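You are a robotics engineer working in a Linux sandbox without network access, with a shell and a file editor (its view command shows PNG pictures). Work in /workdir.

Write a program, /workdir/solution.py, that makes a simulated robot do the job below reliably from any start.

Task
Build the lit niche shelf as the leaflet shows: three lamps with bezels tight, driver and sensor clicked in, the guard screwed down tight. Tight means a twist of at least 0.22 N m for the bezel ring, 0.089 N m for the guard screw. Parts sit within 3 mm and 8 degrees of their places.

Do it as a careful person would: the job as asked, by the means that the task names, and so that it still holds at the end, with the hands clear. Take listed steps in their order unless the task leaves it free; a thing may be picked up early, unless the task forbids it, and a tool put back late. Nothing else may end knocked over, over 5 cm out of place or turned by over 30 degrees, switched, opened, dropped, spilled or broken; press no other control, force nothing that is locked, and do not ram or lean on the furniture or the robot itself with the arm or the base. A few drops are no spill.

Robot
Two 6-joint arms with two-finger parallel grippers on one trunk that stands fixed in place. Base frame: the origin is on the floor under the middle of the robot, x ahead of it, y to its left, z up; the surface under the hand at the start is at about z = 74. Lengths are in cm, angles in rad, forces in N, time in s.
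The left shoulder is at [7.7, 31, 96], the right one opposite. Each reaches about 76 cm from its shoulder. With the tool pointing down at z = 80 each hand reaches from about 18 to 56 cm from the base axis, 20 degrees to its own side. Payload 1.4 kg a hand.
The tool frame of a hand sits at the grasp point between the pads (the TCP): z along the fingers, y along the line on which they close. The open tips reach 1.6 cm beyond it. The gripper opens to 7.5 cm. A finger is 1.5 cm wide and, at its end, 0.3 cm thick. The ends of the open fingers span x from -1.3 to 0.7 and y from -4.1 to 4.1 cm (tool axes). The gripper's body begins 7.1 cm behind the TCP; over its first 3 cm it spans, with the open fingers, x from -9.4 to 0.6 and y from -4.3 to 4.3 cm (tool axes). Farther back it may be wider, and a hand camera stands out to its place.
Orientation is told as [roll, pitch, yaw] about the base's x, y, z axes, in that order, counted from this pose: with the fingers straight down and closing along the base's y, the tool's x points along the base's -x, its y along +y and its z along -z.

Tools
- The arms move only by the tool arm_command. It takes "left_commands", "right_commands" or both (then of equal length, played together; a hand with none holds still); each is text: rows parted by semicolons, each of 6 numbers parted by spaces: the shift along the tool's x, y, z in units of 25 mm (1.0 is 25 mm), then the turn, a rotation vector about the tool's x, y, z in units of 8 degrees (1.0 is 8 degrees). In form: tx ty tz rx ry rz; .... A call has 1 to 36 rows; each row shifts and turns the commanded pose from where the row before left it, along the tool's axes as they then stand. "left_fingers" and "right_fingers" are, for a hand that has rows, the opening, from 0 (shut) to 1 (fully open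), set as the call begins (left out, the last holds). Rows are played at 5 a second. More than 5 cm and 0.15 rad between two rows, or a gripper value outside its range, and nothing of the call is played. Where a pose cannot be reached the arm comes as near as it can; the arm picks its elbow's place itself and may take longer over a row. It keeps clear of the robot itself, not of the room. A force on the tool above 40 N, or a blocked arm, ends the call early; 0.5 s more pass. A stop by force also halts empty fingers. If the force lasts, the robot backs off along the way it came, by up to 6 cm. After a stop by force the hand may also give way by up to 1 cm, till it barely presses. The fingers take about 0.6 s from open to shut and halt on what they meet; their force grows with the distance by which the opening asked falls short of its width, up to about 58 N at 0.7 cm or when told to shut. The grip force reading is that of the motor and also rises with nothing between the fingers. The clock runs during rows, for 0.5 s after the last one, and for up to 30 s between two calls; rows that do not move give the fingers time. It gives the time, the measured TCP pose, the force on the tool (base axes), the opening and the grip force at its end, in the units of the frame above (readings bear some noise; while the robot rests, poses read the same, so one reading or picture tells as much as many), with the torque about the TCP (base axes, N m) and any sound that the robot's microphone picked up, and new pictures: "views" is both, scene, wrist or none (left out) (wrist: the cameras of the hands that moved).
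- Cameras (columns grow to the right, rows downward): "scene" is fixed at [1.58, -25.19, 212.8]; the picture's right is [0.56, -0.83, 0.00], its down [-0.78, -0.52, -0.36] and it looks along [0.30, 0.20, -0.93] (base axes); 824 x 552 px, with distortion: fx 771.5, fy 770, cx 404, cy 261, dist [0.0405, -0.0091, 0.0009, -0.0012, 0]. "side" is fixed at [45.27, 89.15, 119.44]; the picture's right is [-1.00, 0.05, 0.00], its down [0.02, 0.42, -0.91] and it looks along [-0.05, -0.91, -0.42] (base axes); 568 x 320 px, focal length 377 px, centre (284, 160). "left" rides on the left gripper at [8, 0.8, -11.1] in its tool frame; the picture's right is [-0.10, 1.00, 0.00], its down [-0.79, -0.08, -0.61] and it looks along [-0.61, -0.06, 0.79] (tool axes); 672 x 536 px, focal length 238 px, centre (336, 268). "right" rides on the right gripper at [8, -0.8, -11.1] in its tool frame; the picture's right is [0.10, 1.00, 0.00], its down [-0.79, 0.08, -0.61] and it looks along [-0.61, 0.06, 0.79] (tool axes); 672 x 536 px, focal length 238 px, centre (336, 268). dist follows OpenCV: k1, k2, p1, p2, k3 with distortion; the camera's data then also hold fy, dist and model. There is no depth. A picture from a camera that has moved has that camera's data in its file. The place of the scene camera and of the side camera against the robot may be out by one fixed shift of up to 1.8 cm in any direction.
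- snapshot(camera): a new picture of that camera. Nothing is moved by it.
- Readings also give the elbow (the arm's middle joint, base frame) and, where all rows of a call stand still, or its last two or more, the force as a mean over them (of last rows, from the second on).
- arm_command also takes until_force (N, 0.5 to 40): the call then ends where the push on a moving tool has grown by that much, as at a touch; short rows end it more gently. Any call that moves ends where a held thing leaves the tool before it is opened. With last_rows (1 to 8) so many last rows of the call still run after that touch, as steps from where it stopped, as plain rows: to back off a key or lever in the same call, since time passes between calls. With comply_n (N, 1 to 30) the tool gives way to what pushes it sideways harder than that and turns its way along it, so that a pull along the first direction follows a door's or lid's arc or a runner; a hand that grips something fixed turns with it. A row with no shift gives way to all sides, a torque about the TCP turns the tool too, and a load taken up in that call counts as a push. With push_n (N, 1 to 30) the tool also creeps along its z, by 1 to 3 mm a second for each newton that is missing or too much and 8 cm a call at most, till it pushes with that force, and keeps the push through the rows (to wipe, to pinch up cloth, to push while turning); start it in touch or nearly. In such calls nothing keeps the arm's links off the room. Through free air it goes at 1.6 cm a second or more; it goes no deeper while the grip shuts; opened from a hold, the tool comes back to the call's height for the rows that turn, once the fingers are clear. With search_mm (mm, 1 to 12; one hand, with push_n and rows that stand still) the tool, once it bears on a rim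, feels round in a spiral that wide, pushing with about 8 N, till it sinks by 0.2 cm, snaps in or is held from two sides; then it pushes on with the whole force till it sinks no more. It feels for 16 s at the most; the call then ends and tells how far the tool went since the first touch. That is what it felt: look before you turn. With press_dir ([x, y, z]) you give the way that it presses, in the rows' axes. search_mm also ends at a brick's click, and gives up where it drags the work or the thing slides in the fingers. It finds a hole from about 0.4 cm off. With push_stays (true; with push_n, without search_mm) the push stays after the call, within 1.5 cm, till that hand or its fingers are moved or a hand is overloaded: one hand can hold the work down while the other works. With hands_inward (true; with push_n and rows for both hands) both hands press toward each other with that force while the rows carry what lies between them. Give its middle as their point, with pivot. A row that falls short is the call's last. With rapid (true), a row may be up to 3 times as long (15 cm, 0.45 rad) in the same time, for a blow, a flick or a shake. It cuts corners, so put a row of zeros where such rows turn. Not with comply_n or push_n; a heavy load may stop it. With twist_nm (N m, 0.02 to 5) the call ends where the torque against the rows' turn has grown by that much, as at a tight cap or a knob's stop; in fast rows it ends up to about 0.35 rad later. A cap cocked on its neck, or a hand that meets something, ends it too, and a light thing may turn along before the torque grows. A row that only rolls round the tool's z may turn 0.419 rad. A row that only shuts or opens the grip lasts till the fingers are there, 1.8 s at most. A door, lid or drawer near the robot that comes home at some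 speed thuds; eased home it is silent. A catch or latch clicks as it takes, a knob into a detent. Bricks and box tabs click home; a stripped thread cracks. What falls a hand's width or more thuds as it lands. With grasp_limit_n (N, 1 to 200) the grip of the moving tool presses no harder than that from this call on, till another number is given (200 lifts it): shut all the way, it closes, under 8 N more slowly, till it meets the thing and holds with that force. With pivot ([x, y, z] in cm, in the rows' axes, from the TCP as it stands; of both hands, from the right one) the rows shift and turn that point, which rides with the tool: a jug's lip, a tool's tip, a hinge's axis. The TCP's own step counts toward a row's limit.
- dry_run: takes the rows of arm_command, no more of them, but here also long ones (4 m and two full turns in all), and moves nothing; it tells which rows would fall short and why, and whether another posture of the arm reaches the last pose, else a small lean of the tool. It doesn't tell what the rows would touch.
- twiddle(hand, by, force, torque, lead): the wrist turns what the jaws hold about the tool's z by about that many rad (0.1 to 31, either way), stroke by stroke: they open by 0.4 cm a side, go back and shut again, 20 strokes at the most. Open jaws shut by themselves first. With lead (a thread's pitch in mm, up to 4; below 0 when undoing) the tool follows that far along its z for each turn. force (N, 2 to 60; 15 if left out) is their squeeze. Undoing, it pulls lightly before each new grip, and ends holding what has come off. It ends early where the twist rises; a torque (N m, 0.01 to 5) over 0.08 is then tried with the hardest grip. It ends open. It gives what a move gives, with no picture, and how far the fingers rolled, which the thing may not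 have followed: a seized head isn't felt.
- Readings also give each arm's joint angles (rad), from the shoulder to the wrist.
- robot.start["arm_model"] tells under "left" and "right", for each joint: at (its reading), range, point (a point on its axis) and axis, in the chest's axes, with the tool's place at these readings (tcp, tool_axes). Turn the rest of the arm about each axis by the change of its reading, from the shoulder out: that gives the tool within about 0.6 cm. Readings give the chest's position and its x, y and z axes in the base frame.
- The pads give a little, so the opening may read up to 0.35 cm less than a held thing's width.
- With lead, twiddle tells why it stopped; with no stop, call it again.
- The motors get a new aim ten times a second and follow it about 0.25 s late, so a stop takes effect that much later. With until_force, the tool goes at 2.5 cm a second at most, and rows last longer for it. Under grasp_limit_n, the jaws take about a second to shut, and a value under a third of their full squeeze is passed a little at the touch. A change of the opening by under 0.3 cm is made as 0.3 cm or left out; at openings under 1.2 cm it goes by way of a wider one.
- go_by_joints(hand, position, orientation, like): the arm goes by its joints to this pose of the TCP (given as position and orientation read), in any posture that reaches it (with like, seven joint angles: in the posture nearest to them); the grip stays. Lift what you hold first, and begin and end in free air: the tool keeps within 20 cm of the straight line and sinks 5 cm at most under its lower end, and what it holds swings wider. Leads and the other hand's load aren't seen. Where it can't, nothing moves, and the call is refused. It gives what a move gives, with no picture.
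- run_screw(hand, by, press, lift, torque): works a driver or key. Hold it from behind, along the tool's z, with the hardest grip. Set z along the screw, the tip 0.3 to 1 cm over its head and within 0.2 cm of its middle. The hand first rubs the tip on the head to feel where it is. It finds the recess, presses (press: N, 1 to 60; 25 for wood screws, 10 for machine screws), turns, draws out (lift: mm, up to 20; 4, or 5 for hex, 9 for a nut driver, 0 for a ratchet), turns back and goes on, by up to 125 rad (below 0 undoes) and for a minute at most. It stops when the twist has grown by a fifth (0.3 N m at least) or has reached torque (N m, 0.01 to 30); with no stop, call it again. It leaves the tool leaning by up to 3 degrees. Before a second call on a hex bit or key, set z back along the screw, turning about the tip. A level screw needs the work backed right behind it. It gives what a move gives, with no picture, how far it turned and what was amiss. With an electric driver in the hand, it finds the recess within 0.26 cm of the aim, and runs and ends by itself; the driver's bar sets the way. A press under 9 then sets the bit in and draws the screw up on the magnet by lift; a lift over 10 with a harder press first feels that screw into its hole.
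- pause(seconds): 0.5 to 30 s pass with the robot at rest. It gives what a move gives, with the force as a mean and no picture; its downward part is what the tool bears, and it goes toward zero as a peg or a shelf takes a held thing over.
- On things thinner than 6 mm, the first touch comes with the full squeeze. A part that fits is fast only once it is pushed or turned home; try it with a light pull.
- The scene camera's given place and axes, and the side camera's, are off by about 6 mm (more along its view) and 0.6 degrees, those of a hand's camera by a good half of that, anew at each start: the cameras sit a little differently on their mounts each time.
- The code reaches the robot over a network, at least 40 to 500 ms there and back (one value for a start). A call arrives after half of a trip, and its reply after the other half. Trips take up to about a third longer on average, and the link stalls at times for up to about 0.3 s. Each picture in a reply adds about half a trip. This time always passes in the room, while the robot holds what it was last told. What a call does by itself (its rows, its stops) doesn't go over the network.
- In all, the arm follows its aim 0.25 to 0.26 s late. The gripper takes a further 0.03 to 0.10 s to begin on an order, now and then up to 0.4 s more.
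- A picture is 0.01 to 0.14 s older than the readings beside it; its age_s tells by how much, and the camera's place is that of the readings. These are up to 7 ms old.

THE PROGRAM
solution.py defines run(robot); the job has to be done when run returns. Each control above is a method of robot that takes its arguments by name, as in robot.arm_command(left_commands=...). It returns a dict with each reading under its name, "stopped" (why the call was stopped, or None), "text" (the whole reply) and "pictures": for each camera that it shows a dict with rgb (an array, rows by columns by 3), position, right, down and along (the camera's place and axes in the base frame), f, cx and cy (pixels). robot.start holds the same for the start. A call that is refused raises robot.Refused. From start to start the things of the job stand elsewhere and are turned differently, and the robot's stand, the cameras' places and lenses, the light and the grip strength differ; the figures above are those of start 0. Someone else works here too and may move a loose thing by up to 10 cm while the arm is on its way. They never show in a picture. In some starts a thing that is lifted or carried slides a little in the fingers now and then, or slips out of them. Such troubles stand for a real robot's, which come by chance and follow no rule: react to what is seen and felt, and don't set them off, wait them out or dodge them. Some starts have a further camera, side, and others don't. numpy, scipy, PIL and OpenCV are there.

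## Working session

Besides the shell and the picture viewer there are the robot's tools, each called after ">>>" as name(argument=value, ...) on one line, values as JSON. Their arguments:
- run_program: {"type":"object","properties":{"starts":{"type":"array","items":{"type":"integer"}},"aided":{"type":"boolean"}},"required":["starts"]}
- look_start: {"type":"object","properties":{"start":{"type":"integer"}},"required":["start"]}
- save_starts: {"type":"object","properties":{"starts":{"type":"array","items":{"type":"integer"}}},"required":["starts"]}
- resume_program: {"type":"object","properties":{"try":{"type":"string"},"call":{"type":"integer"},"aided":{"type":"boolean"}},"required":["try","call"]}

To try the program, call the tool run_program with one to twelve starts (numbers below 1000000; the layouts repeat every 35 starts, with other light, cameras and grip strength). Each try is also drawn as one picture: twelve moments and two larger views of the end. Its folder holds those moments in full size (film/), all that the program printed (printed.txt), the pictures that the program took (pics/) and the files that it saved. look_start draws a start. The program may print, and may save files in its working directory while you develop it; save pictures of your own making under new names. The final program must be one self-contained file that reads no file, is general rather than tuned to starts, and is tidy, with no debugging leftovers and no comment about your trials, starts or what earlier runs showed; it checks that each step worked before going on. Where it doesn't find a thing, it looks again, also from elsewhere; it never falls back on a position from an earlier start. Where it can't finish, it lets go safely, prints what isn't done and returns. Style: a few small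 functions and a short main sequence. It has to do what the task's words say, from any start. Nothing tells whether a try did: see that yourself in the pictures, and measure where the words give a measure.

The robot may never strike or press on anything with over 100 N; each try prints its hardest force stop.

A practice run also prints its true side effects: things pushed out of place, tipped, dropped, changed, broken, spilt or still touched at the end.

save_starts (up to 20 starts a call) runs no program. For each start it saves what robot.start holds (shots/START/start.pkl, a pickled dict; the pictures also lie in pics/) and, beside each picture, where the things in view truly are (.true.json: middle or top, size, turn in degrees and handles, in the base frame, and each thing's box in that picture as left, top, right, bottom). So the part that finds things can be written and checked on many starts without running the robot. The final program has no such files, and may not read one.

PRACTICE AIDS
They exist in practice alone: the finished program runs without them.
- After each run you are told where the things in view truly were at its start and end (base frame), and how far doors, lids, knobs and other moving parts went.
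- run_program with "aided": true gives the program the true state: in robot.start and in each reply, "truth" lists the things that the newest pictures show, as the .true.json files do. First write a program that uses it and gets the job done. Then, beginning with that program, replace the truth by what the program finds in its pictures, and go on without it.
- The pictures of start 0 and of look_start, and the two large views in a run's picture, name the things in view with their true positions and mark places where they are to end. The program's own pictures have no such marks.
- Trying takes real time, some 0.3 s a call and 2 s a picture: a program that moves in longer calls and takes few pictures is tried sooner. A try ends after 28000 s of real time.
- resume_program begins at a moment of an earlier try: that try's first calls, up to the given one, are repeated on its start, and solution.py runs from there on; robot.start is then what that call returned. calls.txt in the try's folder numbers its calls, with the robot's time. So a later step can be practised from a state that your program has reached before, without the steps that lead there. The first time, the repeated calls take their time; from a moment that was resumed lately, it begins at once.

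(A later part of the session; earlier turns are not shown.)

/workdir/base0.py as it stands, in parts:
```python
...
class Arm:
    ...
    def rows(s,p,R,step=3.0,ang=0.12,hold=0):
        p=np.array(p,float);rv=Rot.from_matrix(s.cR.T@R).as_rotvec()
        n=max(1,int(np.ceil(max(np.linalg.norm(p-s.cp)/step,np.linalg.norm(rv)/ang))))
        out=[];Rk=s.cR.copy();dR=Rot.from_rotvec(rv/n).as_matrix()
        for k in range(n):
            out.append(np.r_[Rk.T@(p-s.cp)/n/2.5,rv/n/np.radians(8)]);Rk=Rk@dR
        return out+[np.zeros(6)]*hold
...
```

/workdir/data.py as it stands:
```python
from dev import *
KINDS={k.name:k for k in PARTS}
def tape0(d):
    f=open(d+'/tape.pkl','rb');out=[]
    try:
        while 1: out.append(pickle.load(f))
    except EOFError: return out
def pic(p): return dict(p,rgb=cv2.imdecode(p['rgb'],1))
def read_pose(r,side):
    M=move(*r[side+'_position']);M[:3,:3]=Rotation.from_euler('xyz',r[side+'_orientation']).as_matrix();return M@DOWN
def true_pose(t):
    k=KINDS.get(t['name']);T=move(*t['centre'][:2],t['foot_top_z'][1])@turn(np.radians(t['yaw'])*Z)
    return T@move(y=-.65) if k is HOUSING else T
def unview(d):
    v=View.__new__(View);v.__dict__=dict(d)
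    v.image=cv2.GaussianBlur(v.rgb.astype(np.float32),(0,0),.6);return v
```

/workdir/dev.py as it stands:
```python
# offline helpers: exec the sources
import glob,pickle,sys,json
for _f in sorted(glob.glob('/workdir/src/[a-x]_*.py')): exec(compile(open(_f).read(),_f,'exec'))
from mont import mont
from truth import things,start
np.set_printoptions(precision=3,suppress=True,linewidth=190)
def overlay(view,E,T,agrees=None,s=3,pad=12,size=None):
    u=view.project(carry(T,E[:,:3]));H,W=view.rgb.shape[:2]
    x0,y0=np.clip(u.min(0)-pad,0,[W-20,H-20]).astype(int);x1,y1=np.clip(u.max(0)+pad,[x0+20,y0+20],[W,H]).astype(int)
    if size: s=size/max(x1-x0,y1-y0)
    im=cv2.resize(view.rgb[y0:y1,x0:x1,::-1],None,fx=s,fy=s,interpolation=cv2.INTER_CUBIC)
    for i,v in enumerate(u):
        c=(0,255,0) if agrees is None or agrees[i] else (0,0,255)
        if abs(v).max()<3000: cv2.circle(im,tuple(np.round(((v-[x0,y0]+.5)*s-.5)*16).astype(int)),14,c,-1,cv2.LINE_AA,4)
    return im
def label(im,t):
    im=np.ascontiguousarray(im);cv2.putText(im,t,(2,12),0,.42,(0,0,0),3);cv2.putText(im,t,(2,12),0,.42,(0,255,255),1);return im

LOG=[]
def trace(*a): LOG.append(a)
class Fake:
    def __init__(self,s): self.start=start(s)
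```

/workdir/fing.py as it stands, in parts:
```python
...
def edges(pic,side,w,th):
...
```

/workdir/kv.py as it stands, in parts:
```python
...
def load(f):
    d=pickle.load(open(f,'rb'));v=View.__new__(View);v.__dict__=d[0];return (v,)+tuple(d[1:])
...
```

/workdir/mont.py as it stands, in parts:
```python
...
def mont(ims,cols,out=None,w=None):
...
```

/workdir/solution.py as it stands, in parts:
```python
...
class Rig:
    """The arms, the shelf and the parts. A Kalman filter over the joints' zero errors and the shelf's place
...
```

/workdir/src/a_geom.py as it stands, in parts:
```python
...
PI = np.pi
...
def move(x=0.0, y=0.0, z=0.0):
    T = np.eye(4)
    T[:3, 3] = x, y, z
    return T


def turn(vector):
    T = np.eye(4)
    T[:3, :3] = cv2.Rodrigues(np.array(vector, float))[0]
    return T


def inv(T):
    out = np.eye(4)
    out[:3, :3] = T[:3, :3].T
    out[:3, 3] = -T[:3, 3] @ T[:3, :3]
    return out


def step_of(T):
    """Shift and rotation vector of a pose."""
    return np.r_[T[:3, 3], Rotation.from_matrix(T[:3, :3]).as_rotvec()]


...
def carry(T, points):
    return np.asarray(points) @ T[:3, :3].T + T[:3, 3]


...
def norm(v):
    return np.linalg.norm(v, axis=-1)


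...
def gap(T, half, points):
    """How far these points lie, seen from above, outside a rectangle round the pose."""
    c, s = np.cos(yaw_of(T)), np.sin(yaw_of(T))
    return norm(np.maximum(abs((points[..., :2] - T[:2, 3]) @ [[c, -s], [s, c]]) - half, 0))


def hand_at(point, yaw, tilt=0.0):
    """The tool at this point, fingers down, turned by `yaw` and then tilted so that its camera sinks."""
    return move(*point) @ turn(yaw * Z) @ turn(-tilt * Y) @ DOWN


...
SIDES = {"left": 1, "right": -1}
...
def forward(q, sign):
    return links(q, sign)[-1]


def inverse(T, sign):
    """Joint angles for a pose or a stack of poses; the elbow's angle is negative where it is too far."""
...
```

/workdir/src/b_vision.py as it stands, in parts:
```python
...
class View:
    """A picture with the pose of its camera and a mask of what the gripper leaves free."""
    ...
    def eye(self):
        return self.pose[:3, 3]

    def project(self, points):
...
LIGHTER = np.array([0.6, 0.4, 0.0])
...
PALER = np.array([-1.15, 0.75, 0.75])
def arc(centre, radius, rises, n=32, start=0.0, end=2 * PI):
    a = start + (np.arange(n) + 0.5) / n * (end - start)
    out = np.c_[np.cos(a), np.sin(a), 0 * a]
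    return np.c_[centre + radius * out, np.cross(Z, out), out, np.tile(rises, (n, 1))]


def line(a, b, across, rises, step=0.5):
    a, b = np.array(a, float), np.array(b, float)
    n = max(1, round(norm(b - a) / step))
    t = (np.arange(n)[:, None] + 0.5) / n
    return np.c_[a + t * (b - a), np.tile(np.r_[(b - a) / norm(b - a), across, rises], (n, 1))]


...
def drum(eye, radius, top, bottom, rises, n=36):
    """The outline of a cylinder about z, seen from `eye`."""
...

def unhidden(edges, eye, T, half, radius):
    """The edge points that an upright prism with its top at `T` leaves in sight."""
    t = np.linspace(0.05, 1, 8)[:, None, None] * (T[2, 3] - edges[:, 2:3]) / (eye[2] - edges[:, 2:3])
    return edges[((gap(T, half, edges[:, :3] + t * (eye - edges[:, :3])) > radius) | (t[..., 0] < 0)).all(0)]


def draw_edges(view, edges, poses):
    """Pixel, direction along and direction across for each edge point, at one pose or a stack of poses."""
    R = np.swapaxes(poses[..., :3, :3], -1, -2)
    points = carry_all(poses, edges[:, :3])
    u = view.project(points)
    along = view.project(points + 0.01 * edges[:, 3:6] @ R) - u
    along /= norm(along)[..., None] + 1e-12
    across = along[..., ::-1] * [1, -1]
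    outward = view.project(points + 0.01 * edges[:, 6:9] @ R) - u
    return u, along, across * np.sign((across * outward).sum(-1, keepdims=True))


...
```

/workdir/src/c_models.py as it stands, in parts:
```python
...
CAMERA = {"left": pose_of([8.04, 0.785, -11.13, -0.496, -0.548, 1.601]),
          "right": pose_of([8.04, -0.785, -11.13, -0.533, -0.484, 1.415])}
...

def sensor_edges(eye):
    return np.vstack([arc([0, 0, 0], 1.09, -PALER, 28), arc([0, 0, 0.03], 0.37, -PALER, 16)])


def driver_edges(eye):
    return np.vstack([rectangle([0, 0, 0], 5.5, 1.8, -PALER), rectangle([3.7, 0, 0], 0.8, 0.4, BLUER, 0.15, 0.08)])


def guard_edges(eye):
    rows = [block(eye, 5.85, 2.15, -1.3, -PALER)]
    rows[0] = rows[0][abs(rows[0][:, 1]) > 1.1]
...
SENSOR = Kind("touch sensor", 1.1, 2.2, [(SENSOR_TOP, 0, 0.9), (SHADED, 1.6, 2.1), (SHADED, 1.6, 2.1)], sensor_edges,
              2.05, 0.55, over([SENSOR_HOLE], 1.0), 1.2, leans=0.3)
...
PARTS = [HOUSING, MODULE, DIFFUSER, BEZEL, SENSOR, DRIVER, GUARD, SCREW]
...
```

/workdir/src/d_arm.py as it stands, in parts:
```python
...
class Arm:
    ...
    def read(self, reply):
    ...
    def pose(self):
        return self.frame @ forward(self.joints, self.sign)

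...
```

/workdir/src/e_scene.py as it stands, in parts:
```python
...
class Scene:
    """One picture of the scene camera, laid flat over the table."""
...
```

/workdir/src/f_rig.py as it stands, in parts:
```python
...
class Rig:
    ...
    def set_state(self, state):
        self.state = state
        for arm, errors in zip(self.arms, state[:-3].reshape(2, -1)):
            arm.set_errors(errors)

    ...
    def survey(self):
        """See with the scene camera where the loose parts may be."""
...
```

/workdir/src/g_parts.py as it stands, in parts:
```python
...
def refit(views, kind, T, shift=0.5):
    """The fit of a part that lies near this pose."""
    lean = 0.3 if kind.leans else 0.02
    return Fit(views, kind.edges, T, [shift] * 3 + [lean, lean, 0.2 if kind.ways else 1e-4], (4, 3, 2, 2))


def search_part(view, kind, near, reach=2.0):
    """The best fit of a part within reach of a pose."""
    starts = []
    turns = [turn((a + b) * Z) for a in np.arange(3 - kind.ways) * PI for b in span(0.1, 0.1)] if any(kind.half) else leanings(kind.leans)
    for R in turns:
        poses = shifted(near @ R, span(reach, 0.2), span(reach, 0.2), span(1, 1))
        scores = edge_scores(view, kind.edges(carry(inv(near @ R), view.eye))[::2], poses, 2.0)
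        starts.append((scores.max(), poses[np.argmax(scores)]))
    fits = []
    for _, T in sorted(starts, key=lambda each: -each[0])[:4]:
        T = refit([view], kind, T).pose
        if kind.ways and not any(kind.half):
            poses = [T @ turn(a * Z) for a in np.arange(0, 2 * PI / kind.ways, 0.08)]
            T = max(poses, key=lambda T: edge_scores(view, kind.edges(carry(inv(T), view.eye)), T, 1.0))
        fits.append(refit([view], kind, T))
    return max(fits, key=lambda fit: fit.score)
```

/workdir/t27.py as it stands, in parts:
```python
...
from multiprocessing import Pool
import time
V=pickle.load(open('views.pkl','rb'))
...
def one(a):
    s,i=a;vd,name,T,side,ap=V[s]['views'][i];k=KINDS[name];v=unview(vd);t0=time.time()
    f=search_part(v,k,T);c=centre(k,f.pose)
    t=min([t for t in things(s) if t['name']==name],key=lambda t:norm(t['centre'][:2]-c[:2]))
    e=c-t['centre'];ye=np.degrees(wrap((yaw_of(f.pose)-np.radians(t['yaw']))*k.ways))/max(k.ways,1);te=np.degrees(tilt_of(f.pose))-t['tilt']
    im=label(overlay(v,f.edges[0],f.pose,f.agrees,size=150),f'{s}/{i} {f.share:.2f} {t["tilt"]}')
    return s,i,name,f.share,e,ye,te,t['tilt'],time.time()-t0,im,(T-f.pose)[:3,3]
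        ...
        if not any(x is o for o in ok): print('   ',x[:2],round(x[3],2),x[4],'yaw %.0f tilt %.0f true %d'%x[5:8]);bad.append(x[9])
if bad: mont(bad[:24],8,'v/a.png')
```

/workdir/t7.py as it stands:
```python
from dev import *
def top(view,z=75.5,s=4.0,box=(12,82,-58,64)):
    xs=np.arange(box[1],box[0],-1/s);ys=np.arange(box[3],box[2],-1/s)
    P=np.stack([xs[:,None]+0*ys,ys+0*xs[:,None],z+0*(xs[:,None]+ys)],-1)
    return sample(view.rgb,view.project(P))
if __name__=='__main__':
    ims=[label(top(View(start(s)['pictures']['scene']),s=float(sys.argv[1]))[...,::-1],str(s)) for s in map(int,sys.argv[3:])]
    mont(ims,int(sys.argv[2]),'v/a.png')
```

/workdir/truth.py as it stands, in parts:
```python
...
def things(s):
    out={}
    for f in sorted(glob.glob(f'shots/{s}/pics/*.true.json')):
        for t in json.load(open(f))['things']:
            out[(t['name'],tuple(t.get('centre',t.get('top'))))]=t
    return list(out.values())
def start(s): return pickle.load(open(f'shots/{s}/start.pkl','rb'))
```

View /workdir/v/a.png

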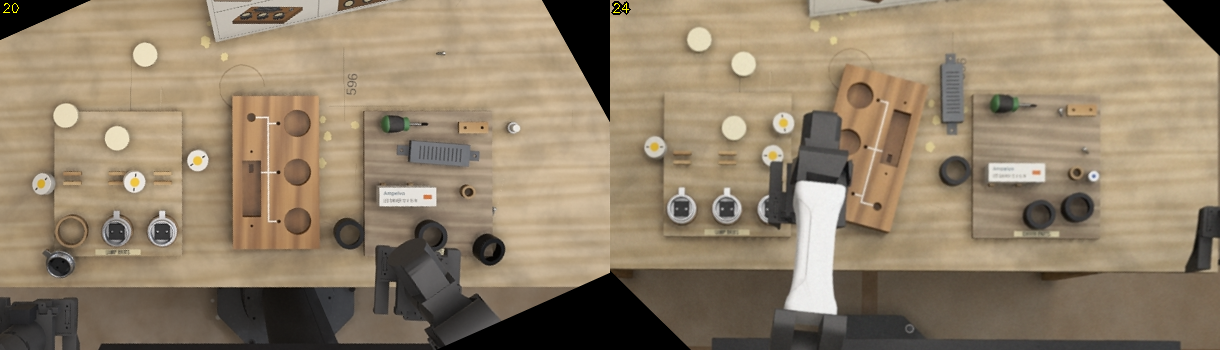

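```bash
cd /workdir && OMP_NUM_THREADS=1 python3 t27.py sensor "in driver" "driver guard" bezel | grep -v "^bezel"
```

```text
    (15, 6) 0.29 [18.48  1.46  1.18] yaw 0 tilt 14 true 0
    (15, 7) 0.23 [15.08  5.34  0.95] yaw 0 tilt 23 true 0
    (15, 18) 0.37 [-7.03 66.18  0.91] yaw 0 tilt 29 true 0
    (20, 13) 0.16 [-15.    68.69  -0.97] yaw 0 tilt 17 true 0
    (22, 6) 0.18 [2.79 3.53 1.15] yaw 0 tilt 23 true 0
    (3, 2) 0.8 [-0.01 -0.26 -0.35] yaw 0 tilt 6 true 0
    (31, 8) 0.18 [-0.81 -4.38 -0.98] yaw 0 tilt 6 true 0
    (11, 1) 0.86 [-0.3  -0.14  0.1 ] yaw 0 tilt 7 true 0
    (13, 5) 0.82 [ 0.08  0.1  -0.28] yaw 0 tilt 9 true 0
    (15, 0) 0.86 [-0.46 -0.22 -0.19] yaw 0 tilt 8 true 0
    (2, 1) 0.86 [-0.3 -0.2 -0.4] yaw 0 tilt 7 true 0
    (20, 0) 0.59 [-0.29 -0.61 -0.44] yaw 0 tilt -161 true 180
    (22, 0) 0.57 [ 0.19 -0.1  -0.81] yaw 0 tilt -158 true 180
    (24, 0) 0.82 [-0.33 -0.    0.02] yaw 0 tilt 10 true 0
    (3, 0) 0.91 [-0.4  -0.04  0.56] yaw 0 tilt 9 true 0
    (31, 1) 0.91 [-0.02 -0.03 -0.46] yaw 0 tilt 6 true 0
    (5, 1) 0.93 [-0.32 -0.11  0.32] yaw 0 tilt 10 true 0
    (7, 0) 0.59 [-0.1  -0.2  -0.92] yaw 0 tilt -162 true 180
    (8, 2) 0.86 [-0.47  0.21  0.49] yaw 0 tilt 11 true 0
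plug-in driver 12 / 12 share min 0.92 med 0.95 mean [-0.16 -0.14  0.1 ] sd [0.13 0.15 0.06] yaw 0.3 tilt 0.6 t 0.2 scene off [1.26 2.07 0.33]
driver guard 11 / 12 share min 0.73 med 0.74 mean [-0.07 -0.08 -0.05] sd [0.09 0.12 0.08] yaw 0.3 tilt 0.5 t 0.3 scene off [1.1  1.9  0.21]
    (15, 4) 0.69 [-1.39 -0.1  -0.85] yaw 0 tilt 2 true 0
```

View /workdir/v/a.png

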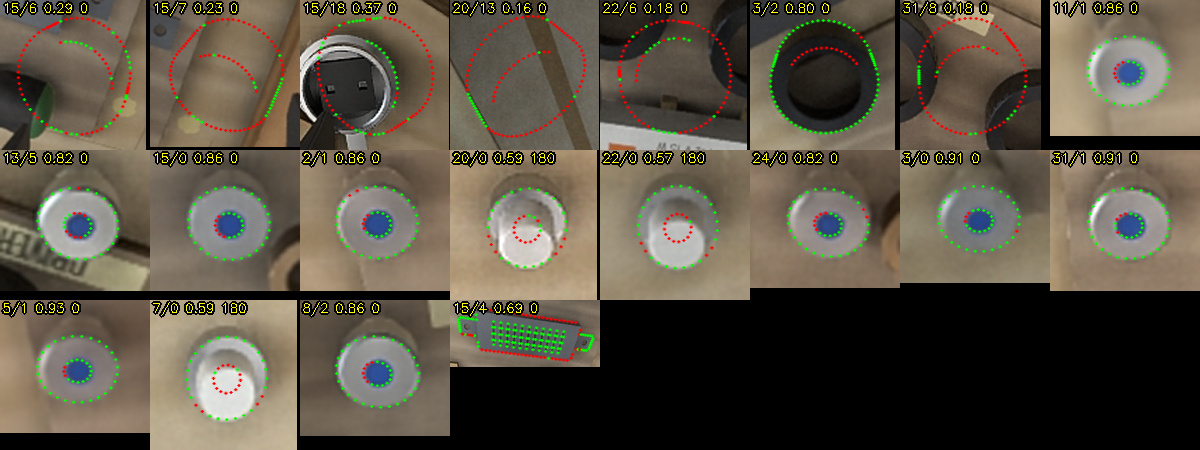

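```bash
cd /workdir && cat > t28.py <<'E'
from data import *
V=pickle.load(open('views.pkl','rb'))
ims=[]
for s in V:
    acc={}
    for vd,name,*_ in V[s]['views'][:10]:
        y,cr,cb=np.moveaxis(cv2.cvtColor(vd['rgb'],cv2.COLOR_RGB2YCrCb).astype(np.float32),-1,0)
        for ax in (0,1):
            g=lambda a:np.gradient(cv2.GaussianBlur(a,(0,0),1),axis=ax)**2
            gy,gc=g(y),g(cr)+g(cb)
            acc[ax]=acc.get(ax,0)+np.array([(gy*np.roll(gc,k,ax))[5:-5,5:-5].sum() for k in (-1,0,1)])
    print(s,[round(float(.5*(a[0]-a[2])/(a[0]-2*a[1]+a[2])),2) for a in acc.values()],end=' ')
    for vd,name,T,*_ in V[s]['views']:
        if name=='touch sensor' and s in(2,13,5,20):
            v=unview(vd);u=v.project(search_part(v,SENSOR,T).pose[:3,3]).astype(int);c=v.rgb[u[1]-22:u[1]+22,u[0]-22:u[0]+22]
            yc=cv2.cvtColor(c,cv2.COLOR_RGB2YCrCb);ims+=[cv2.resize(i,None,fx=3,fy=3,interpolation=0) for i in (c[...,::-1],cv2.merge([yc[...,0]]*3),cv2.merge([np.clip((yc[...,2].astype(int)-105)*4,0,255).astype(np.uint8)]*3))]
mont(ims,6,'v/a.png')
E
python3 t28.py
```

```text
11 [-0.0, -0.02] 13 [-0.02, 0.01] 15 [-0.02, -0.0] 2 [-0.03, 0.0] 20 [-0.01, 0.0] 22 [-0.01, -0.02] 24 [-0.01, 0.0] 3 [-0.02, 0.03] 31 [-0.02, -0.01] 5 [-0.03, -0.0] 7 [-0.02, -0.0] 8 [0.01, 0.0] 
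```

View /workdir/v/a.png

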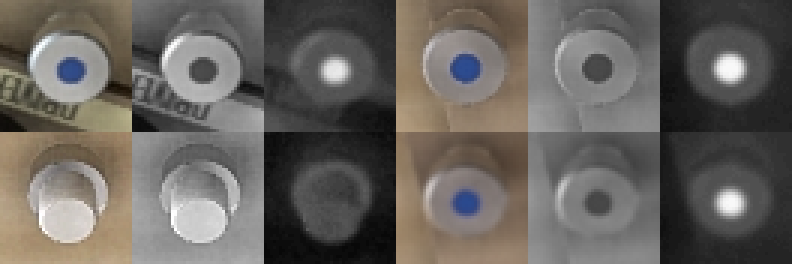

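```bash
cd /workdir && python3 - <<'E'
p='/workdir/src/b_vision.py';s=open(p).read()
a=s.index("def unhidden(");b=s.index("def draw_edges")
s=s[:a]+'''def unhidden(edges, eye, T, half, radius, height=3.0):
    """The edge points that a prism with its top at `T` leaves in sight."""
    points = carry(inv(T), edges[:, :3])
    ways = carry(inv(T), eye) - points
    rays = points + np.geomspace(0.1, 5, 20)[:, None, None] * ways / norm(ways)[:, None]
    return edges[~((gap(move(), half, rays) < radius) & (abs(rays[..., 2] + height / 2) < height / 2)).any(0)]


'''+s[b:]
open(p,'w').write(s)
p='/workdir/src/c_models.py';s=open(p).read()
a=s.index("def sensor_edges(");b=s.index("def driver_edges")
s=s[:a]+'''def sensor_edges(eye):
    stem = unhidden(drum(eye, 0.79, -1.0, -2.2, -PALER, 24), eye, move(), 0, 1.15, 1.0)
    if eye[2] > 0:
        face = np.vstack([arc([0, 0, 0], 1.09, -PALER, 28), arc([0, 0, 0.03], 0.4, LIGHTER, 16)])
        return face if eye[2] > 0.6 * norm(eye) else np.r_[face, stem]
    flange = unhidden(arc([0, 0, -1.0], 1.09, -PALER, 28), eye, move(z=-1.0), 0, 0.85, 1.2)
    return np.r_[flange, arc([0, 0, -2.2], 0.79, -LIGHTER, 24)]


'''+s[b:]
open(p,'w').write(s)
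p='/workdir/src/g_parts.py';s=open(p).read()
s=s.replace("""    for R in turns:
""","""    if kind is SENSOR:
        turns.append(move(z=-kind.height) @ turn(PI * X))
    for R in turns:
""").replace("lean = 0.3 if kind.leans else 0.02","lean = 0.02 + kind.leans / 4")
open(p,'w').write(s)
E
sed -i 's/^if bad: mont/import os\nif os.environ.get("ALL"): bad=[x[9] for x in R]\nif bad: mont/; s/size=150)/size=int(os.environ.get("SZ",150)))/; s/^import time/import time,os/; s/mont(bad\[:24\],8,/mont(bad[:int(os.environ.get("N",24))],1200\/\/int(os.environ.get("SZ",150)),/' t27.py; OMP_NUM_THREADS=1 python3 t27.py sensor; ALL=1 SZ=400 N=6 OMP_NUM_THREADS=1 python3 t27.py "driver guard"
```

```text
    (11, 1) 0.89 [-0.32 -0.15  0.1 ] yaw 0 tilt 8 true 0
    (13, 5) 0.86 [ 0.58  0.2  -1.08] yaw 0 tilt 1 true 0
    (15, 0) 0.95 [-0.19 -0.29 -0.73] yaw 0 tilt 5 true 0
    (2, 1) 0.95 [-0.35 -0.17 -0.3 ] yaw 0 tilt 8 true 0
    (20, 0) 0.95 [-0.05 -0.51 -0.61] yaw 0 tilt -7 true 180
    (22, 0) 0.91 [ 0.08 -0.05 -0.67] yaw 0 tilt -7 true 180
    (24, 0) 0.95 [-0.23 -0.07 -0.13] yaw 0 tilt 8 true 0
    (3, 0) 0.89 [ 0.44 -0.3  -0.8 ] yaw 0 tilt 5 true 0
    (31, 1) 0.91 [ 0.26 -0.1  -0.93] yaw 0 tilt 4 true 0
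    (5, 1) 0.93 [-0.3  -0.08  0.31] yaw 0 tilt 10 true 0
    (7, 0) 0.91 [-0.22 -0.08 -0.64] yaw 0 tilt -7 true 180
    (8, 2) 0.98 [-0.41  0.21  0.37] yaw 0 tilt 11 true 0
driver guard 11 / 12 share min 0.73 med 0.75 mean [-0.07 -0.08 -0.05] sd [0.09 0.12 0.08] yaw 0.3 tilt 0.5 t 0.3 scene off [1.1  1.9  0.21]
    (15, 4) 0.7 [-1.39 -0.1  -0.85] yaw 0 tilt 2 true 0
```

View /workdir/v/a.png

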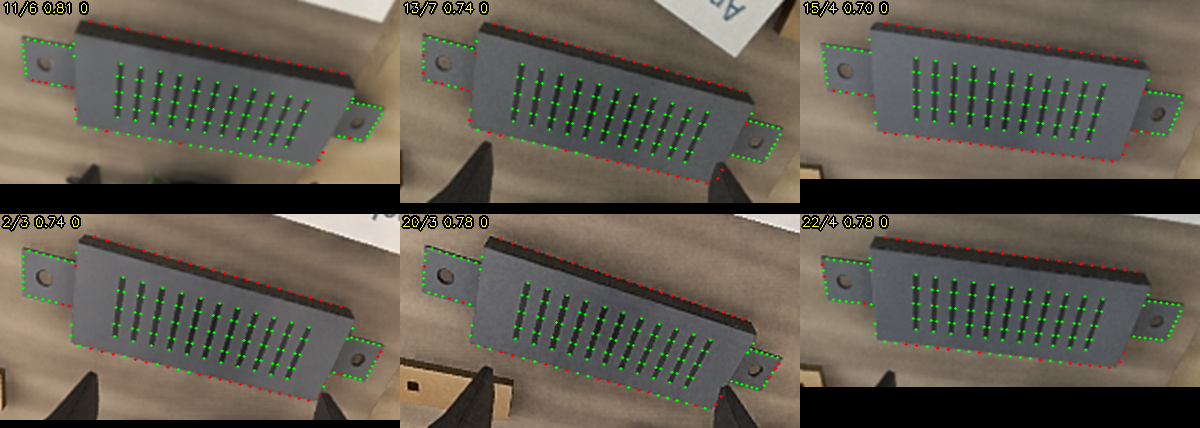

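```bash
cd /workdir && cat > t29.py <<'E'
from data import *
for s in (15,7,20,5,8):
    T=tape0(f'runs/030_start{s}');last={};ref={};out=[]
    for n,(name,a,r) in enumerate(T):
        if 'left_position' in r and name!='snapshot': last=r;la=a
        if name=='snapshot' and a['camera']!='scene':
            c=a['camera'];p=r['pictures'][c];V=View(pic(p));M=inv(read_pose(last,c))@V.pose;ref.setdefault(c,M)
            d=step_of(inv(ref[c])@M);out.append((n,round(float(norm(d[:3]))*10,1),round(float(np.degrees(norm(d[3:]))),1)))
    print(s,[o for o in out if o[1]>.5],len(out),list(r.keys())[:30] if s==15 else '')
for n,(name,a,r) in enumerate(tape0('runs/030_start15')):
    if name=='snapshot' and n==31 or n==30: print(r['text'][:900])
E
python3 t29.py; grep -n "guard" runs/030_start15/out.txt
```

```text
15 [(15, 1.3, 0.3), (17, 1.3, 0.2), (22, 1.3, 0.1), (24, 1.2, 0.2), (26, 1.1, 0.1), (28, 0.6, 0.3), (30, 1.9, 0.4), (32, 1.1, 0.1), (34, 1.0, 0.1), (36, 2.3, 0.3), (38, 1.7, 0.3), (44, 0.7, 0.1), (50, 0.6, 0.2), (56, 0.8, 0.2), (60, 0.7, 0.1)] 25 ['stopped', 'text', 'time_s', 'left_position', 'left_orientation', 'left_contact_force', 'left_ft_torque', 'left_width', 'left_grasp_force', 'left_joint angles', 'left_elbow', 'right_position', 'right_orientation', 'right_contact_force', 'right_ft_torque', 'right_width', 'right_grasp_force', 'right_joint angles', 'right_elbow', 'chest position', 'chest axes', 'truth', 'pictures']
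7 [(9, 1.0, 0.2), (15, 1.5, 0.2), (22, 1.1, 0.3), (24, 1.1, 0.3), (26, 0.9, 0.3), (28, 1.0, 0.2), (30, 0.7, 0.2), (32, 0.8, 0.2), (34, 0.9, 0.2), (36, 1.0, 0.2), (38, 0.9, 0.2), (48, 2.4, 0.5)] 24 
20 [(15, 0.8, 0.1), (22, 1.8, 0.1), (24, 0.8, 0.0), (26, 1.0, 0.1), (28, 0.7, 0.0), (30, 0.7, 0.1), (34, 0.8, 0.0), (43, 3.6, 0.4), (45, 2.2, 0.4), (47, 2.2, 0.1), (51, 2.9, 0.8), (53, 1.6, 0.2)] 20 
5 [(7, 0.7, 0.1), (15, 0.8, 0.1), (17, 0.7, 0.1), (22, 1.1, 0.1), (24, 0.9, 0.1), (34, 1.0, 0.1), (36, 0.7, 0.1), (38, 0.7, 0.1), (46, 0.6, 0.1), (48, 0.6, 0.1), (50, 1.1, 0.1), (52, 2.0, 0.5), (56, 1.4, 0.4), (58, 0.6, 0.1), (60, 1.1, 0.1)] 25 
8 [(15, 0.8, 0.2), (22, 1.3, 0.2), (24, 0.8, 0.1), (26, 1.4, 0.0), (30, 0.6, 0.2), (32, 0.8, 0.2), (36, 4.2, 0.6), (42, 2.0, 0.5), (46, 1.0, 0.2)] 25 
taken
19:  24 guard screw [ 45.94 -35.93  75.4 ] 0.66 53.0
20:  26 guard screw [ 40.61 -34.92  75.4 ] 0.85 55.5
21:  28 guard screw [ 75.81 -29.57  74.5 ] 0.93 59.6
22:  30 driver guard [ 50.84 -28.19  76.2 ] 0.79 62.2
26:  38 guard screw [52.28 -2.94 77.3 ] 0.78 72.1
```

```bash
cd /workdir && cat > t29.py <<'E'
from data import *
T=tape0('runs/030_start15');print([list(r.keys()) for n,a,r in T if n=='snapshot'][0],[{k:v for k,v in p.items() if k!='rgb'} for n,a,r in T[5:6] for p in r['pictures'].values()])
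for d in ('runs/030_start15','runs/030_start8',glob.glob('runs/026*')[0]):
    T=tape0(d);last={};ref={};out=[]
    for n,(name,a,r) in enumerate(T):
        if 'left_position' in r and name!='snapshot': last=r;la=a
        for c,p in r.get('pictures',{}).items():
          if c in SIDES:
            V=View(pic(p));M=inv(read_pose(last,c))@V.pose;ref.setdefault(c,M)
            dd=(V.pose@inv(ref[c])-read_pose(last,c))[:3,3];rows=la.get(c+'_commands','').split(';')[-1].split()
            out.append((n,(dd*10).round(1).tolist(),round(2.5*float(norm(np.array(rows[:3],float))),1) if rows else None))
    print(d,out[:32])
E
python3 t29.py
```

```text
['stopped', 'text', 'taken', 'truth', 'pictures'] [{'position': array([41.75,  3.67, 92.99]), 'right': array([0.678, 0.734, 0.03 ]), 'down': array([ 0.376, -0.381,  0.845]), 'along': array([ 0.632, -0.562, -0.534]), 'f': 238.5, 'cx': 336.0, 'cy': 268.0, 'age_s': 0.017}]
runs/030_start15 [(0, [0.0, 0.0, 0.0], None), (0, [0.0, 0.0, 0.0], None), (5, [0.1, -0.2, -0.2], 0.0), (7, [0.1, -0.1, -0.5], 0.0), (9, [-0.0, -0.2, 0.3], 0.0), (13, [-0.9, -0.5, -0.6], 0.0), (15, [-1.2, 0.3, 0.3], 0.0), (17, [0.3, 0.0, -0.2], 0.0), (22, [0.0, -0.1, 0.1], 0.0), (24, [-0.2, 0.1, 0.6], 3.0), (26, [0.0, -0.1, 0.1], 3.0), (28, [-1.5, -0.0, -1.9], 3.9), (30, [1.2, -0.1, 1.3], 0.7), (32, [-0.0, -0.1, 0.2], 0.0), (34, [-0.4, 0.2, 0.3], 0.0), (36, [0.4, 1.5, 1.6], 0.0), (38, [-0.3, 0.9, 1.1], 1.2), (42, [0.2, 0.0, -0.0], 0.4), (44, [0.5, 0.3, 0.2], 0.0), (46, [-0.1, 0.2, -0.0], 0.0), (48, [0.1, 0.1, 0.4], 1.7), (50, [-0.0, 0.3, 0.2], 0.0), (52, [0.3, 0.0, 0.3], 0.8), (54, [0.1, 0.0, 0.1], 0.8), (56, [-0.1, 0.1, 0.5], 0.3), (58, [0.4, 0.4, 0.4], 0.0), (60, [-0.4, -0.2, -0.1], 0.6)]
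runs/030_start8 [(0, [-0.0, 0.0, 0.0], None), (0, [0.0, 0.0, 0.0], None), (5, [-0.3, -0.5, -0.1], 0.0), (7, [-0.5, -0.6, -0.2], 0.0), (9, [0.4, -0.6, -0.3], 0.0), (13, [0.5, 0.1, 0.1], 0.0), (15, [0.5, 1.3, 0.6], 0.0), (17, [0.1, -0.3, 0.3], 0.0), (22, [-0.0, 0.6, -0.8], 0.6), (24, [-0.4, -0.3, 0.3], 3.0), (26, [-0.9, -0.9, -0.2], 0.0), (28, [0.2, -0.2, 0.3], 0.7), (30, [0.0, 0.3, 0.1], 0.0), (32, [0.0, -0.1, 0.5], 0.0), (34, [0.5, -0.3, 0.2], 0.0), (36, [-2.6, 0.8, -4.4], 3.9), (38, [0.5, 0.1, 0.1], 0.7), (40, [0.4, -0.3, 0.7], 3.9), (42, [0.8, 2.2, 2.0], 1.1), (46, [-0.1, 0.1, -1.3], 0.5), (48, [0.1, -0.4, -0.1], 0.0), (50, [0.2, -0.7, -0.5], 1.8), (52, [0.1, -0.1, -0.2], 0.8), (54, [-0.0, -0.3, 0.2], 0.0), (56, [0.2, -0.2, 0.0], 0.0), (58, [-0.1, -0.5, -0.5], 0.8), (60, [0.3, -0.4, -0.1], 0.3)]
runs/026_start16 [(0, [-0.0, -0.0, 0.0], None), (0, [0.0, 0.0, -0.0], None), (5, [0.7, 1.7, -0.3], 0.6), (8, [-0.0, 0.1, -0.2], 0.3), (11, [0.1, 0.2, -0.4], 0.4), (14, [0.3, 0.1, -0.0], 0.2), (19, [0.0, -0.3, -0.0], 0.6), (22, [-1.8, -1.1, -0.8], 0.2), (25, [0.6, 0.0, 0.2], 0.3), (28, [-0.4, 0.3, 0.4], 0.3), (42, [-0.4, -0.9, -0.4], 1.7), (46, [-0.4, -1.1, -0.1], 2.3), (51, [-0.3, -1.4, -0.0], 2.0), (54, [0.1, -1.3, 0.2], 0.0), (63, [0.1, -1.0, -0.0], 1.3), (71, [-0.6, -1.4, -0.6], 0.0), (76, [-0.5, -0.6, -0.0], 0.0), (82, [-0.5, -1.3, -0.4], 0.0), (84, [0.1, -1.4, 0.4], 0.0), (86, [-0.3, -1.1, 0.1], 0.0), (88, [-0.6, -1.0, -0.1], 0.0), (92, [-1.0, -0.5, -0.4], 1.5), (93, [-1.0, -0.4, -0.3], 1.5), (98, [0.1, -1.7, -0.0], 1.2), (102, [-0.1, -1.1, -0.1], 0.0), (111, [-0.1, -1.8, -0.3], 2.0), (120, [-0.4, -1.0, 0.1], 0.0), (125, [-0.8, -1.4, -0.5], 0.0), (131, [0.0, -1.0, 0.1], 0.0), (133, [-0.1, -1.1, -0.1], 0.0), (138, [0.5, -1.9, -0.3], 0.3), (142, [-0.8, -0.3, 0.2], 1.5)]
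```

```bash
cd /workdir && cat > t29.py <<'E'
from data import *
for side in SIDES:
    A,B,C=[],[],[]
    for s in list(range(37))+[46,57,59,69,81,92,94,104,127]:
        st=start(s);V=View(st['pictures'][side]);R=read_pose(st,side);F=forward(np.array(st[side+'_joint angles'])[[0,1,3,4,5,6]],SIDES[side])
        A.append(step_of(inv(R)@V.pose@inv(CAMERA[side])));B.append(step_of(inv(F)@V.pose@inv(CAMERA[side])));C.append(step_of(inv(F)@R))
    k=np.repeat([10,57.3],3)
    for n,a in (('cam-read',A),('cam-fk',B),('read-fk',C)): print(side,n,(np.mean(a,0)*k).round(2),(np.std(a,0)*k).round(2))
E
python3 t29.py
```

```text
left cam-read [-0.02  0.04 -0.16 -0.04  0.01  0.02] [0.29 0.27 0.27 0.06 0.06 0.05]
left cam-fk [-0.07  0.03 -0.1  -0.03  0.01  0.02] [0.3  0.33 0.28 0.06 0.08 0.05]
left read-fk [-0.05 -0.01  0.06  0.    0.    0.  ] [0.22 0.19 0.22 0.05 0.07 0.05]
right cam-read [ 0.09 -0.1   0.16 -0.03 -0.01  0.02] [0.92 0.6  0.23 0.05 0.06 0.05]
right cam-fk [ 0.05 -0.02  0.1  -0.03 -0.01  0.  ] [0.92 0.61 0.29 0.06 0.08 0.05]
right read-fk [-0.04  0.08 -0.06 -0.01 -0.   -0.02] [0.27 0.18 0.21 0.04 0.07 0.05]
```

```bash
cd /workdir && cat > t29.py <<'E'
from data import *
for side in SIDES:
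    for s in list(range(37))+[46,57,59,69,81,92,94,104,127]:
        st=start(s);V=View(st['pictures'][side]);R=read_pose(st,side)
        d=step_of(inv(R)@V.pose@inv(CAMERA[side]))*np.repeat([10,57.3],3)
        if norm(d[:3])>1: print(s,side,d,step_of(inv(R)@V.pose)[:3])
print(sorted({(start(s)['pictures']['left']['f'],start(s)['pictures']['left']['rgb'].shape) for s in range(37)}))
E
python3 t29.py
```

```text
0 right [ 1.092 -0.457 -0.011  0.022 -0.102 -0.012] [  8.169  -0.828 -11.117]
1 right [ 0.678  0.748 -0.043 -0.049  0.063 -0.003] [  8.095  -0.72  -11.142]
2 right [ 0.004 -1.184  0.22  -0.042  0.024  0.006] [  8.036  -0.911 -11.111]
3 right [-1.216  0.492  0.008  0.065 -0.064  0.005] [  7.931  -0.722 -11.121]
4 right [ 1.028 -0.277 -0.053 -0.013 -0.06  -0.003] [  8.154  -0.816 -11.127]
6 right [ 0.433 -0.979 -0.276 -0.036 -0.008  0.015] [  8.085  -0.888 -11.156]
7 right [-1.031  0.315 -0.076  0.025 -0.029  0.136] [  7.944  -0.73  -11.134]
8 right [ 0.434  0.902  0.242 -0.06  -0.026  0.074] [  8.089  -0.696 -11.101]
9 right [ 0.952  0.605 -0.16  -0.103 -0.054  0.028] [  8.146  -0.74  -11.137]
10 right [-1.65  -0.157  0.293 -0.072 -0.101  0.13 ] [  7.896  -0.797 -11.085]
11 right [ 0.941 -0.626  0.157  0.096  0.092  0.009] [  8.116  -0.828 -11.129]
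13 right [-1.292 -0.181 -0.179  0.022 -0.065  0.062] [  7.924  -0.79  -11.139]
14 right [ 1.235  0.275  0.417 -0.007 -0.008 -0.02 ] [  8.165  -0.762 -11.087]
15 right [ 0.879 -0.577  0.205 -0.104  0.104  0.006] [  8.108  -0.862 -11.123]
18 right [-0.673  0.744  0.083 -0.042 -0.028  0.021] [  7.978  -0.716 -11.117]
21 right [-1.232  0.605  0.074  0.027 -0.144 -0.043] [  7.944  -0.725 -11.103]
23 right [ 0.927 -0.298  0.273 -0.041 -0.027  0.005] [  8.138  -0.822 -11.098]
25 right [ 0.848  1.131  0.413 -0.     0.086  0.059] [  8.109  -0.664 -11.101]
26 right [ 1.252 -0.16   0.141  0.039  0.099  0.103] [  8.147  -0.779 -11.13 ]
27 right [-1.313 -0.357 -0.18  -0.012 -0.041  0.005] [  7.917  -0.822 -11.142]
28 right [-0.962 -0.231  0.247  0.047 -0.024  0.015] [  7.949  -0.797 -11.103]
29 right [ 1.381 -0.29   0.145  0.04  -0.035  0.091] [  8.186  -0.794 -11.111]
30 right [-0.189 -0.983  0.258 -0.157 -0.08   0.009] [  8.037  -0.912 -11.091]
32 right [ 1.077  0.664  0.135 -0.043 -0.016  0.063] [  8.152  -0.718 -11.114]
35 right [-1.245  0.106  0.219 -0.026 -0.079 -0.022] [  7.931  -0.783 -11.097]
46 right [ 1.069 -0.295  0.274 -0.031 -0.003  0.086] [  8.149  -0.808 -11.102]
59 right [-0.259 -1.251  0.008 -0.152 -0.076 -0.031] [  8.028  -0.944 -11.116]
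69 right [-1.424 -0.999  1.119 -0.055 -0.021  0.023] [  7.902  -0.892 -11.014]
92 right [ 0.644  1.006  0.13  -0.048 -0.023  0.082] [  8.11   -0.682 -11.113]
104 right [ 1.108 -0.253  0.204 -0.066  0.114 -0.065] [  8.128  -0.832 -11.125]
127 right [-1.331 -0.316 -0.065 -0.009  0.061  0.104] [  7.897  -0.804 -11.145]
[(238.5, (536, 672, 3))]
```

```bash
cd /workdir && cat > t30.py <<'E'
from data import *
V=pickle.load(open('views.pkl','rb'));ims=[]
for s in V:
    for i,(vd,name,T,side,ap) in enumerate(V[s]['views']):
        if name=='guard screw':
            v=unview(vd);u=v.project(T[:3,3]).astype(int);c=np.pad(v.rgb,((40,40),(40,40),(0,0)))[u[1]:u[1]+80,u[0]:u[0]+80,::-1]
            ims.append(label(cv2.resize(c,None,fx=1.5,fy=1.5,interpolation=cv2.INTER_CUBIC),f'{s}/{i}'))
mont(ims,10,'v/a.png');print(len(ims))
E
python3 t30.py
```

```text
38
```

View /workdir/v/a.png

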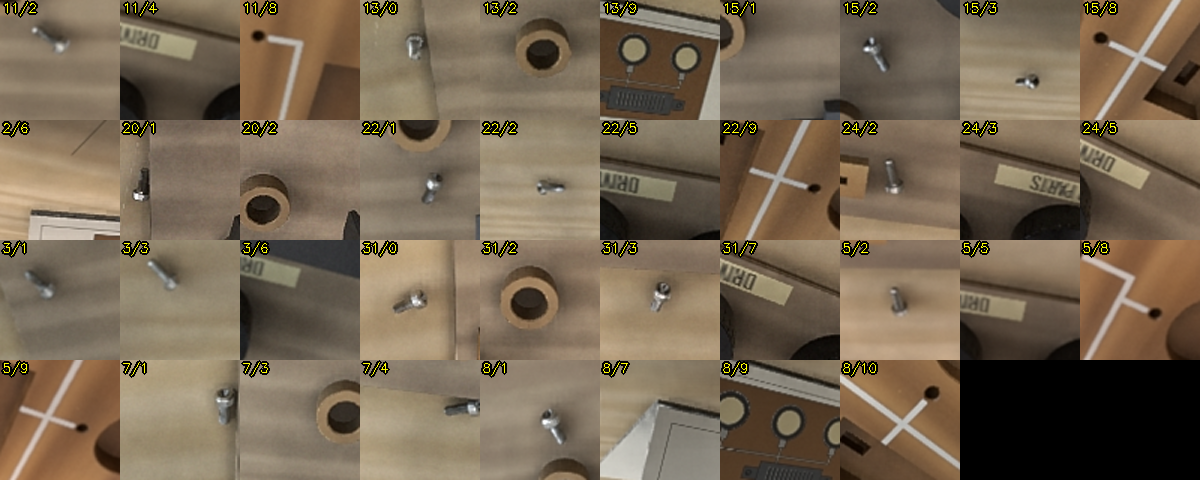

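```bash
cd /workdir && cat > t30.py <<'E'
from data import *
V=pickle.load(open('views.pkl','rb'));ims=[]
def metal(rgb):
    f=rgb.astype(np.float32);L=np.log(f+8);M=np.log(cv2.medianBlur(rgb,25).astype(np.float32)+8);d=L-M
    return d[...,2]-d[...,0],d[...,1]
for s,i in [(11,2),(13,0),(15,2),(15,3),(20,1),(22,1),(22,2),(24,2),(3,1),(3,3),(31,0),(31,3),(5,2),(7,1),(8,1)]:
    vd,name,T,side,ap=V[s]['views'][i];v=unview(vd);u=v.project(T[:3,3]).astype(int);b,l=metal(v.rgb)
    w=cv2.GaussianBlur(b,(0,0),3)[u[1]-40:u[1]+40,u[0]-40:u[0]+40];y,x=np.unravel_index(w.argmax(),w.shape);y+=u[1]-40;x+=u[0]-40;S=np.s_[y-16:y+16,x-16:x+16]
    g=lambda a:cv2.merge([np.clip(a,0,255).astype(np.uint8)]*3)
    ims.append(np.hstack([cv2.resize(c,None,fx=4,fy=4,interpolation=cv2.INTER_CUBIC) for c in (v.rgb[S][...,::-1],g(b[S]*500+40),g(l[S]*150+128))]))
mont(ims,3,'v/a.png')
E
python3 t30.py
```

```text
(no output)
```

View /workdir/v/a.png

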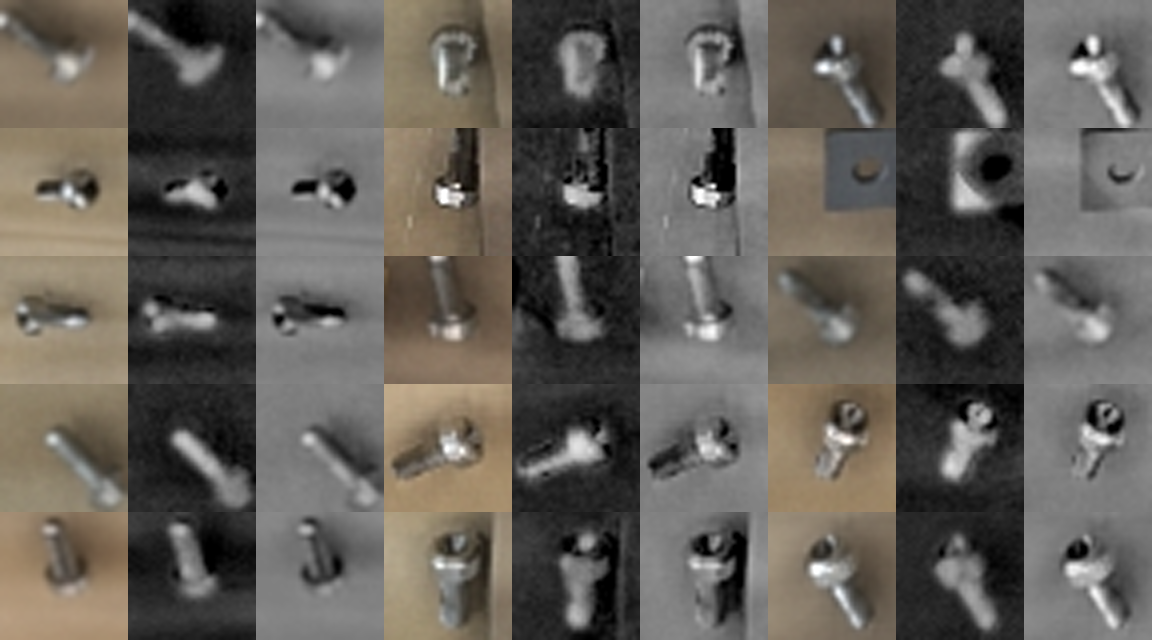

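```bash
cd /workdir && cat > t31.py <<'E'
from data import *
from t7 import top
V=pickle.load(open('views.pkl','rb'))
def rig_of(s):
    st=start(s) if s<37 else None
    rig=Rig(Fake(s));d=V[s];rig.set_state(d['state']);rig.edge,rig.trays,rig.scene_shift=d['edge'],d['trays'],d['shift']
    v=d['scene'];p=dict(rgb=v['rgb'],f=v['focal'][0],fy=v['focal'][1],cx=v['centre'][0]+.5,cy=v['centre'][1]+.5,dist=v['dist'],position=v['pose'][:3,3],right=v['pose'][:3,0],down=v['pose'][:3,1],along=v['pose'][:3,2])
    for a in rig.arms: a.q=inverse(hand_at([22,50*a.sign,92],.8*a.sign),a.sign)
    rig.scene=lambda:Scene(p,rig.arms)
    return rig
if __name__=='__main__':
  ims=[]
  for s in V:
    rig=rig_of(s);sc=rig.survey();line=[]
    for k in PARTS[:-1]:
        tr=[np.array(t['centre']) for t in things(s) if t['name']==k.name];c=[p for p in rig.loose if p.kind is k]
        line.append(k.name[-6:]+' '+' '.join(('%.2f' if min(norm(t[:2]-p.pose[:2,3]) for t in tr)<2.5 else '(%.2f)')%p.score for p in c).replace('0.','.'))
    print(s,' | '.join(line))
    if s in(15,31): ims.append(top(sc.view,s=4.5)[...,::-1].copy())
  mont(ims,2,'v/a.png')
E
python3 t31.py
```

```text
11 ousing .86 .85 .74 (.25) (.22) | module .73 .73 .71 (.39) | ffuser .95 .90 .81 (.21) (.20) | l ring .76 .76 .61 (.55) (.43) | sensor .75 (.63) (.62) | driver .86 (.37) (.34) |  guard .86 (.38) (.37)
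13 ousing .86 .75 .70 (.29) (.28) | module .76 .68 (.39) .16 | ffuser .57 .57 .48 | l ring .81 .79 .79 (.56) (.48) | sensor .84 (.63) (.62) | driver .85 (.36) (.32) |  guard .86 (.40) (.38)
15 ousing .83 .77 (.39) .39 (.32) | module .85 .57 .43 (.36) | ffuser .95 .94 .92 (.39) (.26) | l ring (.46) (.45) (.44) (.43) (.42) | sensor .62 (.57) (.55) | driver .85 (.38) (.36) |  guard .78 (.35) (.33)
2 ousing .89 .87 .86 (.42) (.29) | module .79 .78 .70 (.35) | ffuser .80 .78 .68 | l ring .77 .77 .71 (.48) (.48) | sensor .78 (.62) (.61) | driver .79 (.33) (.31) |  guard .80 (.36) (.35)
20 ousing .90 .86 .36 (.32) (.31) | module .92 .89 .53 (.34) | ffuser .93 .93 .80 | l ring .87 .75 (.49) (.49) (.47) | sensor .68 (.62) (.61) | driver .83 (.35) (.34) |  guard .83 (.37) (.36)
22 ousing .89 .85 .84 (.33) (.25) | module .87 .86 .86 (.40) | ffuser .99 .98 .93 (.19) (.16) | l ring .73 .68 (.54) (.47) (.46) | sensor .61 (.58) (.58) | driver .84 (.38) (.34) |  guard .89 (.40) (.40)
24 ousing .84 .76 .71 (.25) (.22) | module .82 .80 .69 (.36) | ffuser .94 .93 .92 | l ring .81 .75 .74 (.56) (.56) | sensor .77 (.59) (.57) | driver .83 (.35) (.34) |  guard .84 (.37) (.36)
3 ousing .94 .90 (.36) (.34) .33 | module .77 .75 .59 (.36) | ffuser .97 .84 .70 | l ring .77 .73 .70 (.50) (.47) | sensor .70 (.61) (.61) | driver .82 (.34) (.33) |  guard .88 (.40) (.38)
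31 ousing .79 .78 .45 (.29) (.27) | module .71 .70 (.36) | ffuser .78 .76 .75 (.17) | l ring .79 .76 (.57) (.49) (.48) | sensor .79 (.59) (.59) | driver .81 (.35) (.34) |  guard .76 (.36) (.32)
5 ousing .84 .80 .77 (.29) (.22) | module .77 .76 .74 (.43) | ffuser .92 .82 .79 (.17) | l ring .77 .76 .74 (.55) (.46) | sensor .77 (.62) (.60) | driver .84 (.42) (.37) |  guard .83 (.38) (.36)
7 ousing .88 .87 .79 (.28) (.26) | module .70 .65 .64 (.34) | ffuser .68 .54 .41 | l ring .79 .79 .76 (.52) (.48) | sensor .68 (.63) (.62) | driver .80 (.35) (.34) |  guard .83 (.39) (.37)
8 ousing .88 .88 .48 (.28) (.22) | module .82 .76 (.39) .21 | ffuser .88 .82 .63 (.15) | l ring .75 .75 .60 (.48) (.46) | sensor .90 (.64) (.63) | driver .87 (.37) (.33) |  guard .88 (.40) (.37)
```

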